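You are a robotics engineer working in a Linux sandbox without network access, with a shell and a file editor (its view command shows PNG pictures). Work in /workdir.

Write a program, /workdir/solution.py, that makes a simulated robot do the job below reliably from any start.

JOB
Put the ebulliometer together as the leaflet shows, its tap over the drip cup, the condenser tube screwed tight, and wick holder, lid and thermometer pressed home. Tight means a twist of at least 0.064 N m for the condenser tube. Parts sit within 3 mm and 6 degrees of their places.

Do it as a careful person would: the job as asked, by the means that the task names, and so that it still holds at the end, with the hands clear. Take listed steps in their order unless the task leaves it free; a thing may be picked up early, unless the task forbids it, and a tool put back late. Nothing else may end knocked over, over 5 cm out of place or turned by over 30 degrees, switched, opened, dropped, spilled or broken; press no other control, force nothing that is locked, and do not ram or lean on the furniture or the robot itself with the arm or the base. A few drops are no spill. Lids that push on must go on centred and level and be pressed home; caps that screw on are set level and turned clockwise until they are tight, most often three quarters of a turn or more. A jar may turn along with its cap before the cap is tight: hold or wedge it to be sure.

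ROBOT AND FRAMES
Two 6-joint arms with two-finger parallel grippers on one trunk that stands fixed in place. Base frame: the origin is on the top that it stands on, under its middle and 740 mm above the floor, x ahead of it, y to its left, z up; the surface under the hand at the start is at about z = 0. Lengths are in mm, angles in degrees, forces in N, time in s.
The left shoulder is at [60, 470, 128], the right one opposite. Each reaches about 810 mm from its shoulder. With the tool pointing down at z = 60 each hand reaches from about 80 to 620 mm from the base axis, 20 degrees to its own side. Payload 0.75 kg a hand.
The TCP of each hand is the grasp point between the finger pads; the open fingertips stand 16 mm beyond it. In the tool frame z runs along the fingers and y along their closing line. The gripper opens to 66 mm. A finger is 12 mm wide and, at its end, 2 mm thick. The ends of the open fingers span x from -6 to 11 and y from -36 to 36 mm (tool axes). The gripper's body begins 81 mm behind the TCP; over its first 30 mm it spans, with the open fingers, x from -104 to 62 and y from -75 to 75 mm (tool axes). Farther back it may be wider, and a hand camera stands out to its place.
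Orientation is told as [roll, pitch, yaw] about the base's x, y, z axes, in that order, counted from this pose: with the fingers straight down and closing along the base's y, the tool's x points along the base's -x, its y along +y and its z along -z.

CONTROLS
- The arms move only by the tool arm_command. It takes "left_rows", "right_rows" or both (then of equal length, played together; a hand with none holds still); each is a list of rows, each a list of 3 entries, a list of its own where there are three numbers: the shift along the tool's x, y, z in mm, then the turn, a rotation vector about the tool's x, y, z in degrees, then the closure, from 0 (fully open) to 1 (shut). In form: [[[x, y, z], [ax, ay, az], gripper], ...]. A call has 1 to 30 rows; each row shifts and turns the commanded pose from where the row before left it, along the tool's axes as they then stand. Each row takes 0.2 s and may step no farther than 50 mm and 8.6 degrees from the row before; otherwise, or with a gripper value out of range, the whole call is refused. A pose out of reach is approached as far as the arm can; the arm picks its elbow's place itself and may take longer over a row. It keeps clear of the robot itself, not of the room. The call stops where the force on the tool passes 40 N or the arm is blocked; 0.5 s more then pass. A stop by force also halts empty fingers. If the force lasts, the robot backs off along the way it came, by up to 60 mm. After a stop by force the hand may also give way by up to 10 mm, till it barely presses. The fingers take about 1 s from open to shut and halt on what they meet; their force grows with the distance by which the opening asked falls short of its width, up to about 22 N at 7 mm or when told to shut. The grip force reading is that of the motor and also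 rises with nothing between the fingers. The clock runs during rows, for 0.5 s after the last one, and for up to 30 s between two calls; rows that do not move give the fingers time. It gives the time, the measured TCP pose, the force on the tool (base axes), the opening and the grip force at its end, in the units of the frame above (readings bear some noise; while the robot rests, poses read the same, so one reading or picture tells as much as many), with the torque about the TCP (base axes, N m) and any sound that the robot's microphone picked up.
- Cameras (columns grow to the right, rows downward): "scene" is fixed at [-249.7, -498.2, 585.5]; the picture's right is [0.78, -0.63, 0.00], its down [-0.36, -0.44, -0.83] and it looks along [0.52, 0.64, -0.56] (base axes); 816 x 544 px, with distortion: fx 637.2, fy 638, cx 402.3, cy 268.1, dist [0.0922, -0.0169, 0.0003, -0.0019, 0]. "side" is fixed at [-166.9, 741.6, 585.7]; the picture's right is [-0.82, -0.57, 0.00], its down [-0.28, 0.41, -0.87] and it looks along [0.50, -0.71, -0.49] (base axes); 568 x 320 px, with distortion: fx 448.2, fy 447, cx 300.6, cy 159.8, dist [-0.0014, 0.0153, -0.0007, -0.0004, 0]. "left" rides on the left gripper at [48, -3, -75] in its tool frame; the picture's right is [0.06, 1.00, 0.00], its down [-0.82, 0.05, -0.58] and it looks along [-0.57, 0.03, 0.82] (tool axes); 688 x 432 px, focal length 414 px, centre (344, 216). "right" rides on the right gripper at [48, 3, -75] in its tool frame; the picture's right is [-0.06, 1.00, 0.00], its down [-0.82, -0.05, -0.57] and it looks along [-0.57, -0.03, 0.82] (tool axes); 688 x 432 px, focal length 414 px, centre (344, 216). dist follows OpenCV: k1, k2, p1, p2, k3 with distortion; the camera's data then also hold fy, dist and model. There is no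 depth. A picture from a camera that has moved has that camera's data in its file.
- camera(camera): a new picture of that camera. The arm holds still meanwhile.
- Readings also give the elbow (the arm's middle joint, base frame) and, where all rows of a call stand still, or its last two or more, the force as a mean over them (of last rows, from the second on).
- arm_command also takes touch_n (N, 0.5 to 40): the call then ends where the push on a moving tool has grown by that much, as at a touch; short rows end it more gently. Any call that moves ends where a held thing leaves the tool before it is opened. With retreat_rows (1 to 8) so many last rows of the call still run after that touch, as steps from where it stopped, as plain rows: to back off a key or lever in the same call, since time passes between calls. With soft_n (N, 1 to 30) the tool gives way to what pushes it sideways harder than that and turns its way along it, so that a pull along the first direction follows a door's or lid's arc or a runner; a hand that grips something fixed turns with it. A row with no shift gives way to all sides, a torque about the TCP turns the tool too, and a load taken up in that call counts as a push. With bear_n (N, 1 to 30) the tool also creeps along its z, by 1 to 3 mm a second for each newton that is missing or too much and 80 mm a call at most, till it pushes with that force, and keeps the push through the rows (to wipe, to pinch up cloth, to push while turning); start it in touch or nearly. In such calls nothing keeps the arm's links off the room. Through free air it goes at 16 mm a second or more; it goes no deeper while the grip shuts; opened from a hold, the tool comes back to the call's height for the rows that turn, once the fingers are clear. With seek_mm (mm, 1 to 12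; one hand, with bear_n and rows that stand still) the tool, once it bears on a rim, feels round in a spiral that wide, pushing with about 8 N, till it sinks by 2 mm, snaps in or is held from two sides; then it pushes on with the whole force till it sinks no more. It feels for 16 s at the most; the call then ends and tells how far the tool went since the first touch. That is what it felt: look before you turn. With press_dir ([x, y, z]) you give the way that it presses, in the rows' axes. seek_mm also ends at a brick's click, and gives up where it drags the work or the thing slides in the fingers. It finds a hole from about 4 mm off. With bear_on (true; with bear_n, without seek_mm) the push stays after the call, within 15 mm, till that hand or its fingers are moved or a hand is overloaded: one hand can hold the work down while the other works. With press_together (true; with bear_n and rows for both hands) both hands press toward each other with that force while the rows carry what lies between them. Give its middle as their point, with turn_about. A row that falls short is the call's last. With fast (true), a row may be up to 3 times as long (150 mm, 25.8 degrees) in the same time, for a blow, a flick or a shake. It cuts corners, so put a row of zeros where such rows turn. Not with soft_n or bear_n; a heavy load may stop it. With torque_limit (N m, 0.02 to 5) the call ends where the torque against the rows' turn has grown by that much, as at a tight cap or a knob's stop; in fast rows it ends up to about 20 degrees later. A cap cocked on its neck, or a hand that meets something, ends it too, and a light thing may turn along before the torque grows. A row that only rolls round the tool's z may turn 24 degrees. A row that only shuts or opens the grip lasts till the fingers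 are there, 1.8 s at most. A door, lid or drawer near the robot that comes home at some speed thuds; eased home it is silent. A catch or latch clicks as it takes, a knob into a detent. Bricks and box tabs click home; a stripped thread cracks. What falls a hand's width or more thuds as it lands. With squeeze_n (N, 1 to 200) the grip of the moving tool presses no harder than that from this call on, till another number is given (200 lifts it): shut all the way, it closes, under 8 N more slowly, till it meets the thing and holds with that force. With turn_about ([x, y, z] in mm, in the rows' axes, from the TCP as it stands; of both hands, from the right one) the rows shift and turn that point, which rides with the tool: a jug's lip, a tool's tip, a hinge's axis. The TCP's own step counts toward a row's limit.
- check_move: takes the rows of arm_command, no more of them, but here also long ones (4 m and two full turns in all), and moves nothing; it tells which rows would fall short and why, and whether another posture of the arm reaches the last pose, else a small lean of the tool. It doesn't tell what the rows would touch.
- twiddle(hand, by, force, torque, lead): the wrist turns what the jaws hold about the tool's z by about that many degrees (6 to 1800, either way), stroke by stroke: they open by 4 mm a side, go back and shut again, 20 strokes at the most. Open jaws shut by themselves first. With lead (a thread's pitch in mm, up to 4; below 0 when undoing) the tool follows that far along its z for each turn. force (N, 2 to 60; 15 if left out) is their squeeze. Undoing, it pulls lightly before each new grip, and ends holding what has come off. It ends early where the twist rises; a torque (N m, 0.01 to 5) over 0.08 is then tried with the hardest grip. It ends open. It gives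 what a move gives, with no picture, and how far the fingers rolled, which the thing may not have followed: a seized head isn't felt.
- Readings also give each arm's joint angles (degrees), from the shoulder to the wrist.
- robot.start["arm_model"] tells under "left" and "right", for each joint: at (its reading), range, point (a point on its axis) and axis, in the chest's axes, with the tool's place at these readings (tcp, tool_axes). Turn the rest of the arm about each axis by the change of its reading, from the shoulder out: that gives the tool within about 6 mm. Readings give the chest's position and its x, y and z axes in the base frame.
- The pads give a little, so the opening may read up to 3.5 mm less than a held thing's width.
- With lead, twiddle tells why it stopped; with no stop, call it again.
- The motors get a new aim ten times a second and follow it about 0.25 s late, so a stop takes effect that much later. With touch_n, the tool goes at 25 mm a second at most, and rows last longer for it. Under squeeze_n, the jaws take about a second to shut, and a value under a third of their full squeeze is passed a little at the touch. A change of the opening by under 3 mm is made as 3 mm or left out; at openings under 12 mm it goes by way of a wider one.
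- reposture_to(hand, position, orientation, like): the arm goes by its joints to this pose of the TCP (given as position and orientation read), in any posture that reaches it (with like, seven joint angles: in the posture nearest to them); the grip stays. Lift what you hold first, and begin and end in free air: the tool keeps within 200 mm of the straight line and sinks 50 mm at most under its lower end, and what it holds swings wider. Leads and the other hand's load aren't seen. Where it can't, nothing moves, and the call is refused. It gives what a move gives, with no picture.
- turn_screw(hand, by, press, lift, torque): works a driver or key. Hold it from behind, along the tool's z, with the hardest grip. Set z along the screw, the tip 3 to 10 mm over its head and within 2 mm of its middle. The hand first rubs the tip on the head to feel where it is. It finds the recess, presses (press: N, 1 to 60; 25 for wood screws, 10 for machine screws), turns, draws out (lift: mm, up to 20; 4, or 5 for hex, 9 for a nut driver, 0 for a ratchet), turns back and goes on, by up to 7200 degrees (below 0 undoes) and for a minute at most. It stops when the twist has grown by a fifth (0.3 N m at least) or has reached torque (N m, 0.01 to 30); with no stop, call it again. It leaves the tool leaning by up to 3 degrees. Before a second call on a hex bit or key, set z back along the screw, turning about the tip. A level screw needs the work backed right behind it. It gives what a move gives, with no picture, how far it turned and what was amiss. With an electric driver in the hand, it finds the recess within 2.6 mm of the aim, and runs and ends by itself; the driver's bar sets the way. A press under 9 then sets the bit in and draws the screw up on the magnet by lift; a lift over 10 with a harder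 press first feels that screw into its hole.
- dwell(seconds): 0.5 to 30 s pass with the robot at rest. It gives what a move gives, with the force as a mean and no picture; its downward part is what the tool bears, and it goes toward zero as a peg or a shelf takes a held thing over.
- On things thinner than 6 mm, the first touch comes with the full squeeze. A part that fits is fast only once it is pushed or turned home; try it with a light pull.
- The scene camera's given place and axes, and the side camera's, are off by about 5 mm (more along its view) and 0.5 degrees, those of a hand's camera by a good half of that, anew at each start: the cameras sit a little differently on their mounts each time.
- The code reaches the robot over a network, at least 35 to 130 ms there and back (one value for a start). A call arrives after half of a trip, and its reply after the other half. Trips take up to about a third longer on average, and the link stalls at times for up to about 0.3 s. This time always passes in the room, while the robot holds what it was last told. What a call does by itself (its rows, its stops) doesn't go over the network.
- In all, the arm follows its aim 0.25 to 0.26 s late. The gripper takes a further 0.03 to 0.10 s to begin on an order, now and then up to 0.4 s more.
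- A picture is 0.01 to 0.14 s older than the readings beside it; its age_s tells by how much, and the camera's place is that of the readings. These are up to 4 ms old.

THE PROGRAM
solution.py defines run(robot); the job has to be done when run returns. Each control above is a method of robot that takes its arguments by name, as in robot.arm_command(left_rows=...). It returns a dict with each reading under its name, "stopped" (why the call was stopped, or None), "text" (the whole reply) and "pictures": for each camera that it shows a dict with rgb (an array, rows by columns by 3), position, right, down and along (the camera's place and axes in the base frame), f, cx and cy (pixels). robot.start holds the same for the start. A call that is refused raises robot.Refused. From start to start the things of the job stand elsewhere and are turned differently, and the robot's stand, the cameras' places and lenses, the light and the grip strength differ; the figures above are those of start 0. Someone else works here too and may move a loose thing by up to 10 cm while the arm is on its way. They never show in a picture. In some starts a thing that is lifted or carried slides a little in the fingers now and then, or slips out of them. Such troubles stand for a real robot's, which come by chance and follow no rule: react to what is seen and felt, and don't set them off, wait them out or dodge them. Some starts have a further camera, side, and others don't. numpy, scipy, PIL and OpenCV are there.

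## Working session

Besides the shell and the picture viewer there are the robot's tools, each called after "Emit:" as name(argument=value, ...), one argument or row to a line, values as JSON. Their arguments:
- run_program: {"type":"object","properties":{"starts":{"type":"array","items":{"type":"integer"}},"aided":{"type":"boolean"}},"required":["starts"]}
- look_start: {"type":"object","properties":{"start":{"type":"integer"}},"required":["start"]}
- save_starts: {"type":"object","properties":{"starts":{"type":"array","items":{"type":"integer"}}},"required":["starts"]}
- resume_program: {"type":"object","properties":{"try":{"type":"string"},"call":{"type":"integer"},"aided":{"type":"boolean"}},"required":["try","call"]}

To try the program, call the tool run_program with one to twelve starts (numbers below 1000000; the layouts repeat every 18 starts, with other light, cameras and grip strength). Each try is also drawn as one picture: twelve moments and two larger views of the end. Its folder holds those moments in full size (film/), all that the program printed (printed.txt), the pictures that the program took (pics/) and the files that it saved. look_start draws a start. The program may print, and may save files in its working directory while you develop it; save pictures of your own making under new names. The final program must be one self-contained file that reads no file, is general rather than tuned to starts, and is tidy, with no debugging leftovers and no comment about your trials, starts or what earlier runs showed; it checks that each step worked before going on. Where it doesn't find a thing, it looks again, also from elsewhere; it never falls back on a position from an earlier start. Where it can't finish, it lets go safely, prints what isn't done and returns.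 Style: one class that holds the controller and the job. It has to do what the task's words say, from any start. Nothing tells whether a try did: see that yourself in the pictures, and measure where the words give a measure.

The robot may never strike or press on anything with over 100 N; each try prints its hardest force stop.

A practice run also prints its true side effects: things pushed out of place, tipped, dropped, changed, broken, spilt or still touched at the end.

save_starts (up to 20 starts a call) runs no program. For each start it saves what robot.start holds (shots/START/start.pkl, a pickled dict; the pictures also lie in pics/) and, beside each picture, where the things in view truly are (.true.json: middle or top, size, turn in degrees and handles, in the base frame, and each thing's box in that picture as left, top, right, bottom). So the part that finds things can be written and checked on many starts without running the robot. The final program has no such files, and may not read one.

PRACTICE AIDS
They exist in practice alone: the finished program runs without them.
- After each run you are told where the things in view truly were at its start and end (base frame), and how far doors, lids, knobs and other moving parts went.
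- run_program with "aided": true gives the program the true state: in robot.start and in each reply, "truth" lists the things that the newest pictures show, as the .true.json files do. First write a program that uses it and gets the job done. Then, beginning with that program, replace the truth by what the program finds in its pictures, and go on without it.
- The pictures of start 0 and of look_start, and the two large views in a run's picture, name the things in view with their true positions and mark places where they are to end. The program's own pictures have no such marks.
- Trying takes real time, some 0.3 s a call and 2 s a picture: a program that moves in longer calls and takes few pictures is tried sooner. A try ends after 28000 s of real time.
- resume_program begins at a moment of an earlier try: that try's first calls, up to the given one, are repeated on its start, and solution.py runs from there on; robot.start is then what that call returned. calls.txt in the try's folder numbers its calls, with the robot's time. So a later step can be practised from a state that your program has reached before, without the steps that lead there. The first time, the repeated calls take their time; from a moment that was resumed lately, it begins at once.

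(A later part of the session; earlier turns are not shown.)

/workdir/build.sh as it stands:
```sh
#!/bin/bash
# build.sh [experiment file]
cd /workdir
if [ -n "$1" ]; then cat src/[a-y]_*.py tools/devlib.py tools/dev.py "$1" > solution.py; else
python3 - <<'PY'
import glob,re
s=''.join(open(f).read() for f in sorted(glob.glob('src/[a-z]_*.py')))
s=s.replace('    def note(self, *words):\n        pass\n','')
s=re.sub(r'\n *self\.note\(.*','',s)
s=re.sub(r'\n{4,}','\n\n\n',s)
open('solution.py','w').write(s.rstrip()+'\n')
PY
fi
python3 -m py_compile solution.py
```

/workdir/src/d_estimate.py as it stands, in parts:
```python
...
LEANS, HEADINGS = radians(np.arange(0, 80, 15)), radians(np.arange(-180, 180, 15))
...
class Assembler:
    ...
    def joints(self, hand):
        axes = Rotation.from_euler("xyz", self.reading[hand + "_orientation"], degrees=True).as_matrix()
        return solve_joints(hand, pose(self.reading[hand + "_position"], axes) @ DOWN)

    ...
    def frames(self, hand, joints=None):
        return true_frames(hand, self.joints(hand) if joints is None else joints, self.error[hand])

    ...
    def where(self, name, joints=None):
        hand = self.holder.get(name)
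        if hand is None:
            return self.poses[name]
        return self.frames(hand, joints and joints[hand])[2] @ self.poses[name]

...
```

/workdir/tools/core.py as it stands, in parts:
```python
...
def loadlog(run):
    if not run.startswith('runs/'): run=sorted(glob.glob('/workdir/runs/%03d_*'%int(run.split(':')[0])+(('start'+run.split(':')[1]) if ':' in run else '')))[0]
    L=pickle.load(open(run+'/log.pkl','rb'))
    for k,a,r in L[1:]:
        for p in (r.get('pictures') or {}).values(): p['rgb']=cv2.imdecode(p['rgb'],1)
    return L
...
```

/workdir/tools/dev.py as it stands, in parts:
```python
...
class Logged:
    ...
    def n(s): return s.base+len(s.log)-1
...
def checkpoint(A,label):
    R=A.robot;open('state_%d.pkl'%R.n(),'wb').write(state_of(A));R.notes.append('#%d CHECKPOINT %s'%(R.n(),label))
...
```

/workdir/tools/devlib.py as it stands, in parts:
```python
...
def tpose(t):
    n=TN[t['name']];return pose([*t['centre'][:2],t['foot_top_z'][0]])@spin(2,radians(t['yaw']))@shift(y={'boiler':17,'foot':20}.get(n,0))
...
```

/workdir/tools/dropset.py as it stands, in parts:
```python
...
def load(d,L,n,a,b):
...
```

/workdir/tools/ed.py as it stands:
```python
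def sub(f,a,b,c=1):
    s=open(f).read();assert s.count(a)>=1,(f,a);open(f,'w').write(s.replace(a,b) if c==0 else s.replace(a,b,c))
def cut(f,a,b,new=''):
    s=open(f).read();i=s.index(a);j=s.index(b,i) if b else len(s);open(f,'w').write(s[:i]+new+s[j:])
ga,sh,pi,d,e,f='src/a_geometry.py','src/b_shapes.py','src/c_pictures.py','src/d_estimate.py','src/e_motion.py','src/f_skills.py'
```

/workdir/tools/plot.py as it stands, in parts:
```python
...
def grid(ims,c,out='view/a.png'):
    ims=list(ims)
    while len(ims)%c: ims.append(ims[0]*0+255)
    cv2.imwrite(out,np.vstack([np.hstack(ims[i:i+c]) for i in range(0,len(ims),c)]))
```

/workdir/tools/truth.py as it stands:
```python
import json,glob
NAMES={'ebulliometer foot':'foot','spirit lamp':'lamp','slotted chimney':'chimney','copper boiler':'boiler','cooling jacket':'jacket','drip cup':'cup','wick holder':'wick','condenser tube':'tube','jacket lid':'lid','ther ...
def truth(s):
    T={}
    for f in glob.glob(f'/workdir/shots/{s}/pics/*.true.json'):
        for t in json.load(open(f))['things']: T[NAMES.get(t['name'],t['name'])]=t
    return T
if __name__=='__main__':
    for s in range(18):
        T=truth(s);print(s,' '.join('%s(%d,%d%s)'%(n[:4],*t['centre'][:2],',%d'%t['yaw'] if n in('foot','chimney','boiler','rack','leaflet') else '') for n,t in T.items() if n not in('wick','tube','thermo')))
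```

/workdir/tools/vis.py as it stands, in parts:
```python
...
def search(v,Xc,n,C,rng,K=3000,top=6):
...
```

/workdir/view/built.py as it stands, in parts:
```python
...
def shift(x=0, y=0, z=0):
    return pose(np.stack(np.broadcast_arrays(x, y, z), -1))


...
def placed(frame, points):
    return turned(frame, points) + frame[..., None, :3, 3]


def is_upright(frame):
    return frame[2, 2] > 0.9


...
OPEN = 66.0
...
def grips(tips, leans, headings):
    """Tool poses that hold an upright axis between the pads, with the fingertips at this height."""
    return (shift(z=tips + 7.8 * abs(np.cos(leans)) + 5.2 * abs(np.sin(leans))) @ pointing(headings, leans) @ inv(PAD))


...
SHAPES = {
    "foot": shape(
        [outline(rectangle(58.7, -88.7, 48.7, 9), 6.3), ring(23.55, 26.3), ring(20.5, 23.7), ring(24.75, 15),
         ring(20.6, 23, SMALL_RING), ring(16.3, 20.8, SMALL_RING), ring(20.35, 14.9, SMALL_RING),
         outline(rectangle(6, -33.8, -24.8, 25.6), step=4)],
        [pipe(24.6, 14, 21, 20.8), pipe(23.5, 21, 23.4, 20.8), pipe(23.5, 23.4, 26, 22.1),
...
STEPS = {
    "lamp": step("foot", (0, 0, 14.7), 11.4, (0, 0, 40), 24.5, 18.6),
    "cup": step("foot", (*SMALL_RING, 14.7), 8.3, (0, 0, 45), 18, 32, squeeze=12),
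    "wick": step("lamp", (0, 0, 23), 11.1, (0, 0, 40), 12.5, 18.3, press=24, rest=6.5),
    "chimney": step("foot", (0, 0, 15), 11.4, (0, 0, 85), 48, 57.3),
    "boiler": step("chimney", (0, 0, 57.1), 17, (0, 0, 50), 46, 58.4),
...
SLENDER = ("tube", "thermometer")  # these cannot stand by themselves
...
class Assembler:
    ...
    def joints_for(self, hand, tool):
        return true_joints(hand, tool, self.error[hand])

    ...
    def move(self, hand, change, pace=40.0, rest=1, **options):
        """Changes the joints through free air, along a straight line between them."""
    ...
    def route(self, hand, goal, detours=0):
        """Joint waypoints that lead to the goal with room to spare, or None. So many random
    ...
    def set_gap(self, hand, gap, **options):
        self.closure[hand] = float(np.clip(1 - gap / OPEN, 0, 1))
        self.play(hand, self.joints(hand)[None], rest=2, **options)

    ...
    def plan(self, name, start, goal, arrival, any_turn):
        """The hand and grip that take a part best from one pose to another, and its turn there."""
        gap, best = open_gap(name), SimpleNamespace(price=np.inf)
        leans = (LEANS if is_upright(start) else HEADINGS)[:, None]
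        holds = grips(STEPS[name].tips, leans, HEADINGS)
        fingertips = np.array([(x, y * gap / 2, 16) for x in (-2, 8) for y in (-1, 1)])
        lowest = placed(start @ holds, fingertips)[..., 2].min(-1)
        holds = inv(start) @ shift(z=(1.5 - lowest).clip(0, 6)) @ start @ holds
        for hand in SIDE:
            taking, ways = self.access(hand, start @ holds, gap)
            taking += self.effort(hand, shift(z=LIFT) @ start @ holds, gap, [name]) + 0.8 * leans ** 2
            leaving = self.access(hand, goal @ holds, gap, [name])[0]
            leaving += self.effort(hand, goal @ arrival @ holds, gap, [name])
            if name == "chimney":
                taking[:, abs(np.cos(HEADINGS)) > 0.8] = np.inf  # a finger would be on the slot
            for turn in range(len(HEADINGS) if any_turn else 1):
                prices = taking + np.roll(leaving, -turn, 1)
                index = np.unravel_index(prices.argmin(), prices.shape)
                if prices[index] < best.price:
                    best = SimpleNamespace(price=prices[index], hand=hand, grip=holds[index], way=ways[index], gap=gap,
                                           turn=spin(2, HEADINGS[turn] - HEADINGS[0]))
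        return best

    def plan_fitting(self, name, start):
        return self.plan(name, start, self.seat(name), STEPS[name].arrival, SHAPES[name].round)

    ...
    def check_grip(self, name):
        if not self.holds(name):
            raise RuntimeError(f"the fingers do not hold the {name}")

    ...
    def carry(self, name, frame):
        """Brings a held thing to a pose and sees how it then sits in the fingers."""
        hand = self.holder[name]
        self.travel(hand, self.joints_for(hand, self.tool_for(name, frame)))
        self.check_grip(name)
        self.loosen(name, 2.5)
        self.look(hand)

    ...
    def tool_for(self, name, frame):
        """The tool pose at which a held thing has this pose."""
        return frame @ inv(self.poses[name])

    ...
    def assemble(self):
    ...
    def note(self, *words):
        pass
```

```bash
cd /workdir && cat > tools/natdrops.py <<'EOF'
import pickle,glob,numpy as np
for d in sorted(glob.glob('runs/0[1-3]*')):
    try:
        if 'left the tool' not in open(d+'/printed.txt').read() and 'do not hold' not in open(d+'/printed.txt').read(): continue
        if d[5:8]=='020': continue
        L=pickle.load(open(d+'/log.pkl','rb'))
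    except FileNotFoundError: continue
    foot=None;g=None
    for i,(k,a,r) in enumerate(L):
        for t in r.get('truth') or []:
            if 'foot' in t['name']: foot=np.array(t['centre'])
        if k!='arm_command': continue
        h='left' if 'left_rows' in a else 'right'
        if a.get('squeeze_n'): g=(i,r['time_s'],np.array(r[h+'_position']),r[h+'_finger_gap'])
        if 'left the tool' in str(r.get('stopped')):
            p=np.array(r[h+'_position']);print(d[5:],'gap %.0f calls %d  t %.1f  moved %.0f  z %.0f (+%.0f) to foot %.0f of %.0f'%(g[3],i-g[0],r['time_s']-g[1],np.linalg.norm((p-g[2])[:2]),p[2],(p-g[2])[2],np.linalg.norm((p-foot)[:2]),np.linalg.norm((g[2]-foot)[:2])))
EOF
python3 tools/natdrops.py
```

```text
017_start2 gap 18 calls 1  t 1.9  moved 3  z 72 (+32) to foot 350 of 347
018_start15 gap 35 calls 2  t 3.8  moved 16  z 156 (+102) to foot 393 of 391
022_start67 gap 18 calls 2  t 4.0  moved 2  z 127 (+88) to foot 164 of 163
022_start67 gap 58 calls 2  t 4.0  moved 4  z 149 (+83) to foot 223 of 222
022_start68 gap 18 calls 2  t 4.0  moved 2  z 129 (+87) to foot 135 of 136
022_start75 gap 57 calls 2  t 3.7  moved 3  z 134 (+70) to foot 326 of 323
023_start66 gap 35 calls 2  t 3.9  moved 2  z 140 (+89) to foot 212 of 213
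023_start79 gap 18 calls 2  t 3.1  moved 2  z 90 (+46) to foot 398 of 397
023_start84 gap 35 calls 3  t 3.9  moved 3  z 140 (+88) to foot 211 of 213
025_start101 gap 18 calls 3  t 3.9  moved 5  z 132 (+94) to foot 272 of 277
025_start101 gap 17 calls 3  t 5.6  moved 141  z 152 (+106) to foot 148 of 284
029_start116 gap 17 calls 3  t 6.3  moved 209  z 159 (+117) to foot 20 of 209
030_start114 gap 17 calls 3  t 4.1  moved 4  z 135 (+92) to foot 204 of 207
030_start114 gap 17 calls 1  t 2.3  moved 3  z 81 (+38) to foot 139 of 139
031_start114 gap 35 calls 2  t 6.2  moved 204  z 352 (+301) to foot 73 of 221
031_start116 gap 17 calls 3  t 5.6  moved 127  z 141 (+100) to foot 88 of 210
```

```bash
cd /workdir && cat > exp/drop.py <<'EOF'
def experiment(A,R):
    s=A.survey;rng=np.random.default_rng(int(abs(R.start['left_position'][0])*10+abs(R.start['right_position'][1])*1000))
    def survey(): s();R.notes.clear();R.notes.append('#0 survey '+' '.join('%s %.0f'%(n[:4],norm((tpose(R.truth[n])-A.poses[n])[:3,3])) for n in A.poses if n in R.truth));A.drawing=2;A.lost and print('lost',A.lost);checkpoint(A,'survey')
    todo={str(rng.choice(['lamp','cup','wick'])),str(rng.choice(['chimney','tube','jacket','jacket','lid','thermometer']))};carry=A.carry;reloc=A.relocate
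    skip={str(rng.choice(['wick','lid','thermometer']))};P=A.press
    print('forced: drops',*todo,'no first press',*skip)
    def press(name,hardest):
        if hardest==28 and name in skip: A.note('SKIP',name);return
        P(name,hardest)
    def slip(n,frame):
        if n in todo:
            todo.discard(n);h=A.holder[n];goal=A.joints_for(h,A.tool_for(n,frame));W=[A.joints(h)]+(A.route(h,goal) or A.route(h,goal,12))
            want=rng.uniform(50,130);c=placed(A.where('foot'),np.array([[0,-20,0]]))[0]
            for a,b in zip(W,W[1:]):
                J=a+np.linspace(0,1,30)[:,None]*(b-a);near=norm(((A.frames(h,J)[2]@A.poses[n])[:,:3,3]-c)[:,:2],axis=1)<want
                A.move(h,(J[near.argmax()] if near.any() else b)-A.joints(h),pace=30)
                if near.any(): break
            A.set_gap(h,OPEN);R.dwell(seconds=1);A.set_gap(h,0);A.check_grip(n)
        carry(n,frame)
    def relocate(n):
        try: reloc(n)
        finally:
            t=R.truth[n];w=A.where(n);print('  ',n,'truly at',t['centre'],'tilt',t['tilt'],'found miss %.0f tilt %.0f'%(norm(placed(w,np.array([[0,{'boiler':-17,'foot':-20}.get(n,0),SHAPES[n].height/2]]))[0]-t['centre']),np.degrees(np.arccos(w[2,2].clip(-1,1)))))
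            checkpoint(A,'relocated '+n)
    A.carry=slip;A.relocate=relocate;A.survey=survey;A.press=press;A.assemble()
EOF
./build.sh exp/drop.py
```

```text
(no output)
```

Emit:
run_program(
  starts=[126,127,128,129,130,131,132,133],
  aided=true,
)

```text
start 126: the program ran to its end; ended at 985 s after 336 calls; force stops 0; side effects: none; picture: runs/032_start126/film.png
truly, at the start (base frame, mm): ebulliometer foot middle [296.0, 75.0, 13.0], turned -175.0 degrees; spirit lamp middle [57.0, 181.0, 17.0], turned 129.0 degrees; slotted chimney middle [184.0, 220.0, 38.0], turned 87.0 degrees; copper boiler middle [430.0, 406.0, 47.0], turned 84.0 degrees; cooling jacket middle [424.0, -185.0, 31.0], turned 99.0 degrees; drip cup middle [170.0, 126.0, 19.0], turned -131.0 degrees; wick holder middle [297.0, -74.0, 38.0], turned -87.0 degrees; condenser tube middle [300.0, -139.0, 74.0], turned -87.0 degrees; jacket lid middle [150.0, -221.0, 7.0], turned -138.0 degrees; thermometer middle [304.0, -204.0, 105.0], turned -87.0 degrees; ebulliometer leaflet middle [518.0, 74.0, 133.0], turned -87.0 degrees; thermometer holder middle [300.0, -139.0, 17.0], turned -87.0 degrees
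truly, at the end (base frame, mm): ebulliometer foot middle [296.0, 75.0, 13.0], turned -175.0 degrees; spirit lamp middle [63.0, -9.0, 19.0], turned 12.0 degrees; slotted chimney middle [184.0, 220.0, 38.0], turned 87.0 degrees; copper boiler middle [430.0, 406.0, 47.0], turned 84.0 degrees; cooling jacket middle [424.0, -185.0, 31.0], turned 99.0 degrees; drip cup middle [170.0, 127.0, 19.0], turned -132.0 degrees; wick holder middle [297.0, -74.0, 38.0], turned -87.0 degrees; condenser tube middle [300.0, -139.0, 74.0], turned -87.0 degrees; jacket lid middle [150.0, -221.0, 7.0], turned -138.0 degrees; thermometer middle [304.0, -204.0, 105.0], turned -87.0 degrees
forced: drops lamp jacket no first press thermometer
Trying again: the fingers do not hold the lamp.
   lamp truly at [64.0, -8.0, 19.0] tilt 90 found miss 272 tilt 137
Trying again: no hand can take the lamp to its seat.
   lamp truly at [63.0, -9.0, 19.0] tilt 90 found miss 271 tilt 130
Trying again: no hand can take the lamp to its seat.
   lamp truly at [63.0, -9.0, 19.0] tilt 90 found miss 264 tilt 139
Trying again: no hand can take the lamp to its seat.
   lamp truly at [63.0, -9.0, 19.0] tilt 90 found miss 262 tilt 155
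Trying again: no hand can take the lamp to its seat.
Not done: fitting the lamp, fitting the cup, fitting the wick, fitting the chimney, fitting the boiler, fitting the tube, screwing the tube tight, fitting the jacket, fitting the lid, fitting the thermometer, setting the tap over the cup.

start 127: the program ran to its end; ended at 784 s after 419 calls; force stops 0; side effects: none; picture: runs/032_start127/film.png
truly, at the start (base frame, mm): ebulliometer foot middle [266.0, -19.0, 13.0], turned -29.0 degrees; spirit lamp middle [238.0, 314.0, 17.0], turned -177.0 degrees; slotted chimney middle [199.0, 225.0, 38.0], turned 56.0 degrees; copper boiler middle [352.0, 179.0, 47.0], turned -91.0 degrees; cooling jacket middle [101.0, -90.0, 31.0], turned -5.0 degrees; drip cup middle [443.0, 99.0, 19.0], turned -134.0 degrees; wick holder middle [377.0, -225.0, 38.0], turned -85.0 degrees; condenser tube middle [383.0, -289.0, 74.0], turned -85.0 degrees; jacket lid middle [426.0, -133.0, 7.0], turned -74.0 degrees; thermometer middle [389.0, -354.0, 105.0], turned -85.0 degrees; ebulliometer leaflet middle [598.0, 13.0, 133.0], turned -94.0 degrees; thermometer holder middle [383.0, -289.0, 17.0], turned -85.0 degrees
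truly, at the end (base frame, mm): ebulliometer foot middle [266.0, -19.0, 13.0], turned -29.0 degrees; spirit lamp middle [276.0, -2.0, 32.0], turned -4.0 degrees; slotted chimney middle [277.0, -2.0, 53.0], turned -29.0 degrees; copper boiler middle [267.0, -18.0, 119.0], turned -29.0 degrees; cooling jacket middle [101.0, -90.0, 31.0], turned -5.0 degrees; drip cup middle [245.0, -55.0, 34.0], turned -162.0 degrees; wick holder middle [276.0, -2.0, 53.0], turned -28.0 degrees; condenser tube middle [385.0, -130.0, 10.0], turned 140.0 degrees; jacket lid middle [427.0, -134.0, 7.0], turned -74.0 degrees; thermometer middle [389.0, -354.0, 105.0], turned -85.0 degrees; thermometer holder middle [383.0, -289.0, 17.0], turned -85.0 degrees
forced: drops tube lamp no first press lid
Trying again: the fingers do not hold the lamp.
   lamp truly at [380.0, 50.0, 16.0] tilt 122 found miss 9 tilt 123
Trying again: the fingers do not hold the lamp.
   lamp truly at [405.0, 21.0, 17.0] tilt 0 found miss 9 tilt 0
Trying again: the fingers do not hold the tube.
   tube truly at [385.0, -130.0, 10.0] tilt 95 found miss 9 tilt 95
Trying again: no hand can take the tube to its seat.
   tube truly at [385.0, -130.0, 10.0] tilt 95 found miss 10 tilt 95
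Trying again: no hand can take the tube to its seat.
   tube truly at [385.0, -130.0, 10.0] tilt 95 found miss 10 tilt 95
Trying again: no hand can take the tube to its seat.
   tube truly at [385.0, -130.0, 10.0] tilt 95 found miss 10 tilt 95
Trying again: no hand can take the tube to its seat.
Not done: fitting the tube, screwing the tube tight, fitting the jacket, fitting the lid, fitting the thermometer, setting the tap over the cup.

start 128: the program ran to its end; ended at 1100 s after 680 calls; force stops 0; side effects: none; picture: runs/032_start128/film.png
truly, at the start (base frame, mm): ebulliometer foot middle [268.0, 20.0, 13.0], turned 107.0 degrees; spirit lamp middle [69.0, 301.0, 17.0], turned 177.0 degrees; slotted chimney middle [422.0, 172.0, 38.0], turned -158.0 degrees; copper boiler middle [287.0, 284.0, 47.0], turned 26.0 degrees; cooling jacket middle [360.0, -239.0, 31.0], turned 179.0 degrees; drip cup middle [54.0, 71.0, 19.0], turned -73.0 degrees; wick holder middle [269.0, -177.0, 38.0], turned -80.0 degrees; condenser tube middle [280.0, -241.0, 74.0], turned -80.0 degrees; jacket lid middle [59.0, -190.0, 7.0], turned -15.0 degrees; thermometer middle [292.0, -305.0, 105.0], turned -80.0 degrees; thermometer holder middle [280.0, -241.0, 17.0], turned -80.0 degrees; ebulliometer leaflet middle [584.0, -80.0, 133.0], turned -91.0 degrees
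truly, at the end (base frame, mm): ebulliometer foot middle [268.0, 19.0, 13.0], turned 107.0 degrees; spirit lamp middle [250.0, 15.0, 32.0], turned -165.0 degrees; slotted chimney middle [248.0, 13.0, 53.0], turned 103.0 degrees; copper boiler middle [264.0, 17.0, 119.0], turned 105.0 degrees; cooling jacket middle [252.0, 0.0, 204.0], turned -47.0 degrees; drip cup middle [308.0, 30.0, 34.0], turned -40.0 degrees; wick holder middle [250.0, 15.0, 53.0], turned -11.0 degrees; condenser tube middle [251.0, 0.0, 199.0], turned 63.0 degrees; jacket lid middle [252.0, 0.0, 234.0], turned -121.0 degrees; thermometer middle [242.0, 31.0, 236.0], turned 135.0 degrees; thermometer holder middle [280.0, -241.0, 17.0], turned -80.0 degrees
forced: drops thermometer lamp no first press wick
Trying again: the fingers do not hold the lamp.
   lamp truly at [69.0, 307.0, 17.0] tilt 0 found miss 7 tilt 0
Trying again: the fingers do not hold the lamp.
   lamp truly at [198.0, 217.0, 19.0] tilt 90 found miss 5 tilt 90
Trying again: the chimney does not show where it was.
   chimney truly at [405.0, 249.0, 38.0] tilt 0 found miss 6 tilt 0
Trying again: the fingers do not hold the thermometer.
   thermometer truly at [160.0, -153.0, 6.0] tilt 92 found miss 2 tilt 92
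The ebulliometer is assembled.

start 129: the program ran to its end; ended at 1508 s after 844 calls; force stops 0; side effects: none; picture: runs/032_start129/film.png
truly, at the start (base frame, mm): ebulliometer foot middle [86.0, -221.0, 13.0], turned 31.0 degrees; spirit lamp middle [399.0, 134.0, 17.0], turned 35.0 degrees; slotted chimney middle [267.0, 260.0, 38.0], turned -65.0 degrees; copper boiler middle [284.0, 170.0, 47.0], turned 87.0 degrees; cooling jacket middle [398.0, -199.0, 31.0], turned 82.0 degrees; drip cup middle [39.0, 80.0, 19.0], turned 114.0 degrees; wick holder middle [289.0, -172.0, 38.0], turned -94.0 degrees; condenser tube middle [285.0, -237.0, 74.0], turned -94.0 degrees; jacket lid middle [199.0, -60.0, 7.0], turned 53.0 degrees; thermometer middle [281.0, -302.0, 105.0], turned -94.0 degrees; thermometer holder middle [285.0, -237.0, 17.0], turned -94.0 degrees
truly, at the end (base frame, mm): ebulliometer foot middle [86.0, -221.0, 13.0], turned 31.0 degrees; spirit lamp middle [74.0, -203.0, 32.0], turned -127.0 degrees; slotted chimney middle [76.0, -203.0, 53.0], turned 30.0 degrees; copper boiler middle [85.0, -219.0, 119.0], turned 31.0 degrees; cooling jacket middle [65.0, -212.0, 204.0], turned -40.0 degrees; drip cup middle [106.0, -256.0, 34.0], turned -14.0 degrees; wick holder middle [74.0, -203.0, 53.0], turned 120.0 degrees; condenser tube middle [65.0, -211.0, 199.0], turned 91.0 degrees; jacket lid middle [65.0, -212.0, 234.0], turned 67.0 degrees; thermometer middle [92.0, -194.0, 236.0], turned -60.0 degrees; thermometer holder middle [285.0, -238.0, 17.0], turned -94.0 degrees
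forced: drops jacket lamp no first press wick
Trying again: the fingers do not hold the lamp.
   lamp truly at [181.0, -157.0, 17.0] tilt 0 found miss 2 tilt 0
Trying again: the cup does not show in its seat.
   cup truly at [107.0, -246.0, 37.0] tilt 57 found miss 3 tilt 57
Trying again: the fingers do not hold the chimney.
   chimney truly at [233.0, 264.0, 38.0] tilt 0 found miss 8 tilt 0
Trying again: the fingers do not hold the jacket.
   jacket truly at [274.0, 38.0, 18.0] tilt 90 found miss 6 tilt 90
The ebulliometer is assembled.

start 130: the program ran to its end; ended at 1153 s after 625 calls; force stops 0; side effects: eb jacket on the floor; picture: runs/032_start130/film.png
truly, at the start (base frame, mm): ebulliometer foot middle [298.0, 221.0, 13.0], turned -21.0 degrees; spirit lamp middle [286.0, 70.0, 17.0], turned -8.0 degrees; slotted chimney middle [107.0, 147.0, 38.0], turned 40.0 degrees; copper boiler middle [305.0, 504.0, 47.0], turned 62.0 degrees; cooling jacket middle [48.0, 229.0, 31.0], turned -158.0 degrees; drip cup middle [323.0, 589.0, 19.0], turned -8.0 degrees; wick holder middle [305.0, -87.0, 38.0], turned -80.0 degrees; condenser tube middle [317.0, -151.0, 74.0], turned -80.0 degrees; jacket lid middle [494.0, -184.0, 7.0], turned -27.0 degrees; thermometer middle [328.0, -215.0, 105.0], turned -80.0 degrees; thermometer holder middle [317.0, -151.0, 17.0], turned -80.0 degrees; ebulliometer leaflet middle [532.0, 300.0, 133.0], turned -88.0 degrees
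truly, at the end (base frame, mm): ebulliometer foot middle [298.0, 221.0, 13.0], turned -21.0 degrees; spirit lamp middle [305.0, 241.0, 32.0], turned -159.0 degrees; slotted chimney middle [306.0, 240.0, 53.0], turned -25.0 degrees; copper boiler middle [299.0, 223.0, 119.0], turned -21.0 degrees; cooling jacket middle [-217.0, 215.0, -709.0], turned -137.0 degrees; drip cup middle [282.0, 182.0, 34.0], turned 109.0 degrees; wick holder middle [305.0, 241.0, 53.0], turned 1.0 degrees; condenser tube middle [293.0, 244.0, 199.0], turned -126.0 degrees; jacket lid middle [494.0, -184.0, 7.0], turned -27.0 degrees; thermometer middle [327.0, -213.0, 105.0], turned -79.0 degrees; ebulliometer leaflet middle [532.0, 300.0, 133.0], turned -88.0 degrees
forced: drops wick jacket no first press lid
Trying again: the fingers do not hold the wick.
   wick truly at [347.0, 116.0, 10.0] tilt 63 found miss 1 tilt 63
Trying again: the fingers do not hold the jacket.
   jacket truly at [-217.0, 215.0, -709.0] tilt 0 found miss 886 tilt 2
Trying again: the fingers do not hold the jacket.
   jacket truly at [-217.0, 215.0, -709.0] tilt 0 found miss 887 tilt 6
Trying again: the jacket does not show where it was.
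   jacket truly at [-217.0, 215.0, -709.0] tilt 0 found miss 893 tilt 0
Trying again: the fingers do not hold the jacket.
   jacket truly at [-217.0, 215.0, -709.0] tilt 0 found miss 886 tilt 2
Trying again: the jacket does not show where it was.
Not done: fitting the jacket, fitting the lid, fitting the thermometer, setting the tap over the cup.

start 131: the program ran to its end; ended at 1056 s after 678 calls; force stops 0; side effects: none; picture: runs/032_start131/film.png
truly, at the start (base frame, mm): ebulliometer foot middle [201.0, 195.0, 13.0], turned -144.0 degrees; spirit lamp middle [162.0, -1.0, 17.0], turned -122.0 degrees; slotted chimney middle [382.0, 187.0, 38.0], turned -94.0 degrees; copper boiler middle [366.0, 303.0, 47.0], turned -90.0 degrees; cooling jacket middle [386.0, 43.0, 31.0], turned 161.0 degrees; drip cup middle [279.0, 340.0, 19.0], turned 14.0 degrees; wick holder middle [355.0, -49.0, 38.0], turned -108.0 degrees; condenser tube middle [335.0, -110.0, 74.0], turned -108.0 degrees; jacket lid middle [159.0, -236.0, 7.0], turned 103.0 degrees; thermometer middle [315.0, -172.0, 105.0], turned -108.0 degrees; thermometer holder middle [335.0, -110.0, 17.0], turned -108.0 degrees; ebulliometer leaflet middle [598.0, 204.0, 133.0], turned -92.0 degrees
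truly, at the end (base frame, mm): ebulliometer foot middle [201.0, 195.0, 13.0], turned -144.0 degrees; spirit lamp middle [212.0, 177.0, 32.0], turned 29.0 degrees; slotted chimney middle [212.0, 178.0, 53.0], turned -145.0 degrees; copper boiler middle [200.0, 193.0, 119.0], turned -143.0 degrees; cooling jacket middle [221.0, 186.0, 204.0], turned -4.0 degrees; drip cup middle [176.0, 227.0, 34.0], turned -161.0 degrees; wick holder middle [212.0, 177.0, 53.0], turned -157.0 degrees; condenser tube middle [221.0, 187.0, 199.0], turned -127.0 degrees; jacket lid middle [221.0, 186.0, 234.0], turned 85.0 degrees; thermometer middle [196.0, 168.0, 236.0], turned -157.0 degrees
forced: drops jacket cup no first press lid
Trying again: the fingers do not hold the cup.
   cup truly at [269.0, 317.0, 16.0] tilt 88 found miss 6 tilt 88
Trying again: the fingers do not hold the jacket.
   jacket truly at [473.0, 54.0, 18.0] tilt 90 found miss 6 tilt 90
The ebulliometer is assembled.

start 132: the program ran to its end; ended at 1659 s after 840 calls; force stops 0; side effects: none; picture: runs/032_start132/film.png
truly, at the start (base frame, mm): ebulliometer foot middle [295.0, 37.0, 13.0], turned -137.0 degrees; spirit lamp middle [423.0, 199.0, 17.0], turned 101.0 degrees; slotted chimney middle [246.0, 241.0, 38.0], turned -15.0 degrees; copper boiler middle [255.0, 372.0, 47.0], turned 102.0 degrees; cooling jacket middle [81.0, -23.0, 31.0], turned -88.0 degrees; drip cup middle [136.0, 275.0, 19.0], turned -112.0 degrees; wick holder middle [280.0, -117.0, 38.0], turned -104.0 degrees; condenser tube middle [264.0, -180.0, 74.0], turned -104.0 degrees; jacket lid middle [461.0, -220.0, 7.0], turned 84.0 degrees; thermometer middle [248.0, -243.0, 105.0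], turned -104.0 degrees; thermometer holder middle [264.0, -180.0, 17.0], turned -104.0 degrees; ebulliometer leaflet middle [619.0, 126.0, 133.0], turned -82.0 degrees
truly, at the end (base frame, mm): ebulliometer foot middle [295.0, 37.0, 13.0], turned -137.0 degrees; spirit lamp middle [309.0, 23.0, 32.0], turned -16.0 degrees; slotted chimney middle [309.0, 23.0, 53.0], turned -138.0 degrees; copper boiler middle [296.0, 35.0, 119.0], turned -138.0 degrees; cooling jacket middle [318.0, 31.0, 204.0], turned 4.0 degrees; drip cup middle [268.0, 68.0, 34.0], turned -159.0 degrees; wick holder middle [309.0, 23.0, 53.0], turned 43.0 degrees; condenser tube middle [317.0, 31.0, 199.0], turned -48.0 degrees; jacket lid middle [739.0, -315.0, 7.0], turned 122.0 degrees; thermometer middle [248.0, -244.0, 105.0], turned -104.0 degrees
forced: drops lid lamp no first press wick
Trying again: the fingers do not hold the lamp.
   lamp truly at [339.0, 60.0, 32.0] tilt 0 found miss 4 tilt 0
Trying again: the fingers do not hold the lid.
   lid truly at [739.0, -315.0, 7.0] tilt 0 found miss 666 tilt 94
Trying again: no hand can take the lid to its seat.
   lid truly at [739.0, -315.0, 7.0] tilt 0 found miss 661 tilt 88
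Trying again: no hand can take the lid to its seat.
   lid truly at [739.0, -315.0, 7.0] tilt 0 found miss 1079 tilt 88
Trying again: the lid does not show where it was.
   lid truly at [739.0, -315.0, 7.0] tilt 0 found miss 668 tilt 92
Trying again: the lid is nowhere to be seen.
Not done: fitting the lid, fitting the thermometer, setting the tap over the cup.

start 133: the program ran to its end; ended at 1054 s after 666 calls; force stops 0; side effects: none; picture: runs/032_start133/film.png
truly, at the start (base frame, mm): ebulliometer foot middle [291.0, -119.0, 13.0], turned 55.0 degrees; spirit lamp middle [258.0, 271.0, 17.0], turned 46.0 degrees; slotted chimney middle [111.0, 23.0, 38.0], turned 50.0 degrees; copper boiler middle [274.0, 51.0, 47.0], turned 5.0 degrees; cooling jacket middle [97.0, -179.0, 31.0], turned 28.0 degrees; drip cup middle [354.0, 120.0, 19.0], turned -27.0 degrees; wick holder middle [390.0, -298.0, 38.0], turned -86.0 degrees; condenser tube middle [394.0, -363.0, 74.0], turned -86.0 degrees; jacket lid middle [73.0, -106.0, 7.0], turned 126.0 degrees; thermometer middle [399.0, -428.0, 105.0], turned -86.0 degrees; thermometer holder middle [394.0, -363.0, 17.0], turned -86.0 degrees; ebulliometer leaflet middle [583.0, -83.0, 133.0], turned -80.0 degrees
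truly, at the end (base frame, mm): ebulliometer foot middle [291.0, -119.0, 13.0], turned 55.0 degrees; spirit lamp middle [276.0, -106.0, 32.0], turned -69.0 degrees; slotted chimney middle [276.0, -106.0, 53.0], turned 54.0 degrees; copper boiler middle [289.0, -117.0, 119.0], turned 56.0 degrees; cooling jacket middle [268.0, -118.0, 204.0], turned -105.0 degrees; drip cup middle [327.0, -142.0, 34.0], turned 106.0 degrees; condenser tube middle [268.0, -118.0, 199.0], turned -24.0 degrees; jacket lid middle [268.0, -118.0, 234.0], turned 6.0 degrees; thermometer middle [286.0, -92.0, 236.0], turned 69.0 degrees; thermometer holder middle [393.0, -363.0, 17.0], turned -86.0 degrees
forced: drops tube cup no first press lid
Trying again: the fingers do not hold the cup.
   cup truly at [361.0, -35.0, 19.0] tilt 0 found miss 4 tilt 0
Trying again: the fingers do not hold the tube.
   tube truly at [269.0, -181.0, 20.0] tilt 78 found miss 4 tilt 78
The ebulliometer is assembled.
```

```bash
cd /workdir && export OMP_NUM_THREADS=1 OPENBLAS_NUM_THREADS=1 && grep "relocated" runs/032_start127/notes.txt runs/032_start126/notes.txt | cut -c1-90; cat > tools/p127.py <<'EOF'
exec(open('/workdir/tools/core.py').read())
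Assembler.note=lambda *a:None
L=loadlog('32:127');d='runs/032_start127'
n=int([l for l in open(d+'/notes.txt') if 'relocated tube' in l][0].split()[0][1:])
A=Assembler(SimpleNamespace(start=L[0][2]));vars(A).update(pickle.load(open(d+'/state_%d.pkl'%n,'rb')));A.reading=[x for k,a,x in L[:n+1] if k!='camera'][-1]
for k in A.poses: print(k,A.poses[k][:3,3],A.poses[k][:3,2] if k=='tube' else '')
print(A.lost)
for tips in (65,35,50,85):
  for w in (9.6,0):
    STEPS['tube'].tips=tips;STEPS['tube'].width=w;t=time.time()
    p=A.plan_fitting('tube',A.where('tube'));q=A.plan('tube',A.where('tube'),A.where('tube'),shift(z=0),True)
    print(tips,w,'direct %.1f'%p.price,'take %.1f'%q.price,'%.0fs'%(time.time()-t))
EOF
python3 tools/p127.py
```

```text
runs/032_start127/notes.txt:#85 CHECKPOINT relocated lamp
runs/032_start127/notes.txt:#110 CHECKPOINT relocated lamp
runs/032_start127/notes.txt:#380 CHECKPOINT relocated tube
runs/032_start127/notes.txt:#392 CHECKPOINT relocated tube
runs/032_start127/notes.txt:#405 CHECKPOINT relocated tube
runs/032_start127/notes.txt:#418 CHECKPOINT relocated tube
runs/032_start126/notes.txt:#158 CHECKPOINT relocated lamp
runs/032_start126/notes.txt:#182 CHECKPOINT relocated lamp
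runs/032_start126/notes.txt:#259 CHECKPOINT relocated lamp
runs/032_start126/notes.txt:#335 CHECKPOINT relocated lamp
foot [269.48  -7.83   0.04] 
rack [ 375.93 -295.75   -0.03] 
leaflet [594.02   7.21   0.03] 
boiler [269.11  -9.34  72.2 ] 
chimney [270.31  -9.06  14.83] 
lid [ 420.23 -139.76   -0.01] 
cup [238.79 -61.61  15.15] 
jacket [ 94.32 -95.74  -0.  ] 
thermometer [ 381.78 -360.48   16.2 ] 
wick [269.84  -8.35  38.35] 
lamp [269.8   -8.44  15.36] 
tube [ 338.18 -169.41   14.  ] [ 0.78  0.62 -0.09]
set()
65 9.6 direct inf take inf 1s
65 0 direct 18.1 take 41.0 1s
35 9.6 direct 4.9 take 8.7 1s
35 0 direct 5.3 take 9.3 1s
50 9.6 direct 6.1 take 12.0 1s
50 0 direct 6.1 take 11.6 1s
85 9.6 direct inf take inf 0s
85 0 direct inf take inf 0s
```

```bash
cd /workdir && export OMP_NUM_THREADS=1 OPENBLAS_NUM_THREADS=1 && python3 - <<'EOF'
exec(open('tools/ed.py').read())
sub(f,'''        leans = (LEANS if is_upright(start) else HEADINGS)[:, None]
        holds = grips(STEPS[name].tips, leans, HEADINGS)
''','''        shares = (1, 0.65) if name in SLENDER and not is_upright(start) else [1]  # of the usual height of the grip
        leans, shares = (grid.reshape(-1, 1) for grid in np.meshgrid(LEANS if is_upright(start) else HEADINGS, shares))
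        holds = grips(shares * STEPS[name].tips, leans, HEADINGS)
''')
sub(f,'''gap, [name]) + 0.8 * leans ** 2''','''gap, [name]) + 0.8 * leans ** 2 + 3 * (shares < 1)''')
s=open('tools/p127.py').read();s=s.replace('for tips in (65,35,50,85)','for tips in (65,)').replace('(9.6,0)','(9.6,)');open('tools/p127.py','w').write(s)
EOF
python3 tools/p127.py | tail -1; grep -v " view " runs/032_start129/notes.txt | grep " cup \|TROUBLE" | grep -v " feed " | cut -c1-150 | head -24
```

```text
65 9.6 direct 8.1 take 11.7 1s
#0 survey foot 2 rack 2 leaf 8 boil 7 chim 9 lid 3 cup 5 jack 4 lamp 7 tube 2 ther 2 wick 2
#70 372s TROUBLE  the fingers do not hold the lamp
#139 463s plan cup left lean -45 price 8.8 way [  0.   0. -55.]
#158 485s arrived cup w[ 1.2  2.1 43.8] a[ 0.5 -0.5  0. ] sd 0.98 T[ 0.4  2.  43.3] tilt 1 yaw 142 F[-1.1 10.4  0.3] gap 31.2
#168 503s hover cup w[ 0.7 -2.7 20.7] a[-0.3 -0.1  0. ] sd 0.58 T[-0.6 -3.  19.3] tilt 1 yaw 141 F[0.  1.5 1. ] gap 31.2
#171 505s bear cup w[-0.5  3.6  0.8] a[ 0.9 -0.3  0. ] sd 0.57 x 8.0  F[ 0.4 -4.2  5.9] gap 31.0
#173 508s fed cup w[-1.6  5.8 -4.2] a[ 0.6 -0.1  0. ] sd 1.19 T[-1.6  1.   0.3] tilt 0 yaw 136 F[-1.5 10.7  4.9] gap 30.8
#174 510s bear cup w[-1.8  6.3 -6.5] a[ 0.8 -0.   0. ] sd 1.19 x 2.0  F[  2.  -14.    7.6] gap 30.0
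#175 511s bear cup w[-0.8 -0.3  6.1] a[-0.9  0.6  0. ] sd 1.19 x 0.0  F[ 1.3 -7.9  0.7] gap 30.0
#188 524s released cup w[-1.  -0.2  6.1] a[-0.9  0.6  0. ] sd 2.28 T[-0.6 11.  -4.7] tilt 57 yaw 137
#188 524s TROUBLE  the cup does not show in its seat
#202 551s refind cup w[-32.7  54.  -14.7] a[0. 0. 0.] sd 0.83 T[-0.6 11.  -4.7] tilt 57 yaw 137 0.36
#212 585s refind cup w[-33.8  53.6 -14.1] a[0.1 1.3 0. ] sd 1.23 T[-0.6 11.  -4.7] tilt 57 yaw 137 0.33
#255 669s refind cup w[-1.3 -5.1 10.6] a[-39.2  29.2   0. ] sd 0.86 T[-0.6 11.  -4.7] tilt 57 yaw 137 4.01
#263 722s refind cup w[-1.3 -4.4 11.8] a[-38.6  28.3   0. ] sd 0.74 T[-0.6 11.  -4.7] tilt 57 yaw 137 5.27
#263 722s plan cup right lean 30 price 2.4 way [  0.   0. -55.]
#277 750s arrived cup w[ 2.   2.4 50.1] a[ 0.1 -0.1  0. ] sd 1.10 T[ 1.4  2.  49.3] tilt 2 yaw -44 F[ 0.4  5.6 -1.1] gap 30.6
#288 766s hover cup w[ 0.8 -1.7 17.5] a[-2.   0.1  0. ] sd 0.65 T[-0.6 -1.  16.3] tilt 2 yaw -44 F[0.6 0.3 1.2] gap 30.6
#298 773s fed cup w[-0.   1.2 -6.8] a[ 0.4 -0.1  0. ] sd 1.70 T[-1.6  1.   0.3] tilt 0 yaw -46 F[-1.1  1.7  8.1] gap 30.2
#299 774s bear cup w[ 0.2  1.2 -7.1] a[ 0.3 -0.3  0. ] sd 1.70 x 2.0  F[-1.1 -0.2  4.8] gap 30.0
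#300 775s bear cup w[ 0.   1.2 -7.1] a[ 0.3 -0.1  0. ] sd 1.70 x 0.0  F[ 0.3 -0.9  0.8] gap 30.0
#310 785s released cup w[-0.6  1.   0.1] a[ 0.7 -0.6  0. ] sd 0.77 T[-1.6  1.   0.3] tilt 0 yaw -45
#366 849s TROUBLE  the fingers do not hold the chimney
#635 1248s TROUBLE  the fingers do not hold the jacket
```

```bash
cd /workdir && python3 - <<'EOF'
import glob,re,numpy as np
out=[]
for fn in sorted(glob.glob('/workdir/runs/02[1-9]_*/notes.txt')+glob.glob('/workdir/runs/03*/notes.txt')):
    L=[l for l in open(fn) if re.search(r'^#\d+ \d+s \w+ \w+ w\[',l)]
    w=lambda l:np.array(re.search(r'w\[([^\]]*)\]',l).group(1).split(),float)
    for i,l in enumerate(L):
        if ' bear ' in l and ' x 0.0' in l and ' x 2.0' in L[i-1]:
            d=w(l)-w(L[i-2]);out.append((d[2],np.hypot(*d[:2]),fn.split('/')[-2],l.split()[0],l.split()[3]))
z=np.array([o[0] for o in out]);a=np.array([o[1] for o in out])
print(len(z),np.percentile(z,[0,1,10,50,90,99,100]),np.percentile(a,[50,90,99,100]))
for o in sorted(out)[-8:]: print(o)
for o in sorted(out,key=lambda o:o[1])[-6:]: print(o)
EOF
```

```text
550 [-1.4   -0.902 -0.1    0.1    0.4    1.4   10.3  ] [0.4472136  1.42231855 3.22920514 7.15891053]
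(np.float64(1.3), np.float64(0.30000000000000004), '031_start114', '#560', 'chimney')
(np.float64(1.4000000000000001), np.float64(0.670820393249937), '021_start57', '#254', 'chimney')
(np.float64(1.4000000000000001), np.float64(0.9219544457292888), '032_start133', '#519', 'jacket')
(np.float64(1.5), np.float64(0.7615773105863792), '021_start58', '#574', 'lid')
(np.float64(1.8), np.float64(0.9433981132056604), '021_start61', '#90', 'lamp')
(np.float64(1.9), np.float64(1.6155494421403513), '023_start82', '#463', 'jacket')
(np.float64(4.9), np.float64(1.8439088914585777), '022_start69', '#171', 'cup')
(np.float64(10.3), np.float64(6.152235366108809), '032_start129', '#175', 'cup')
(np.float64(0.20000000000000018), np.float64(3.255764119219941), '023_start78', '#327', 'tube')
(np.float64(0.20000000000001705), np.float64(3.299999999999997), '022_start76', '#550', 'lid')
(np.float64(0.5), np.float64(3.4713109915419564), '021_start55', '#328', 'tube')
(np.float64(-0.29999999999999716), np.float64(3.471310991541963), '029_start112', '#85', 'lamp')
(np.float64(10.3), np.float64(6.152235366108809), '032_start129', '#175', 'cup')
(np.float64(0.9000000000000004), np.float64(7.158910531638177), '031_start119', '#626', 'thermometer')
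```

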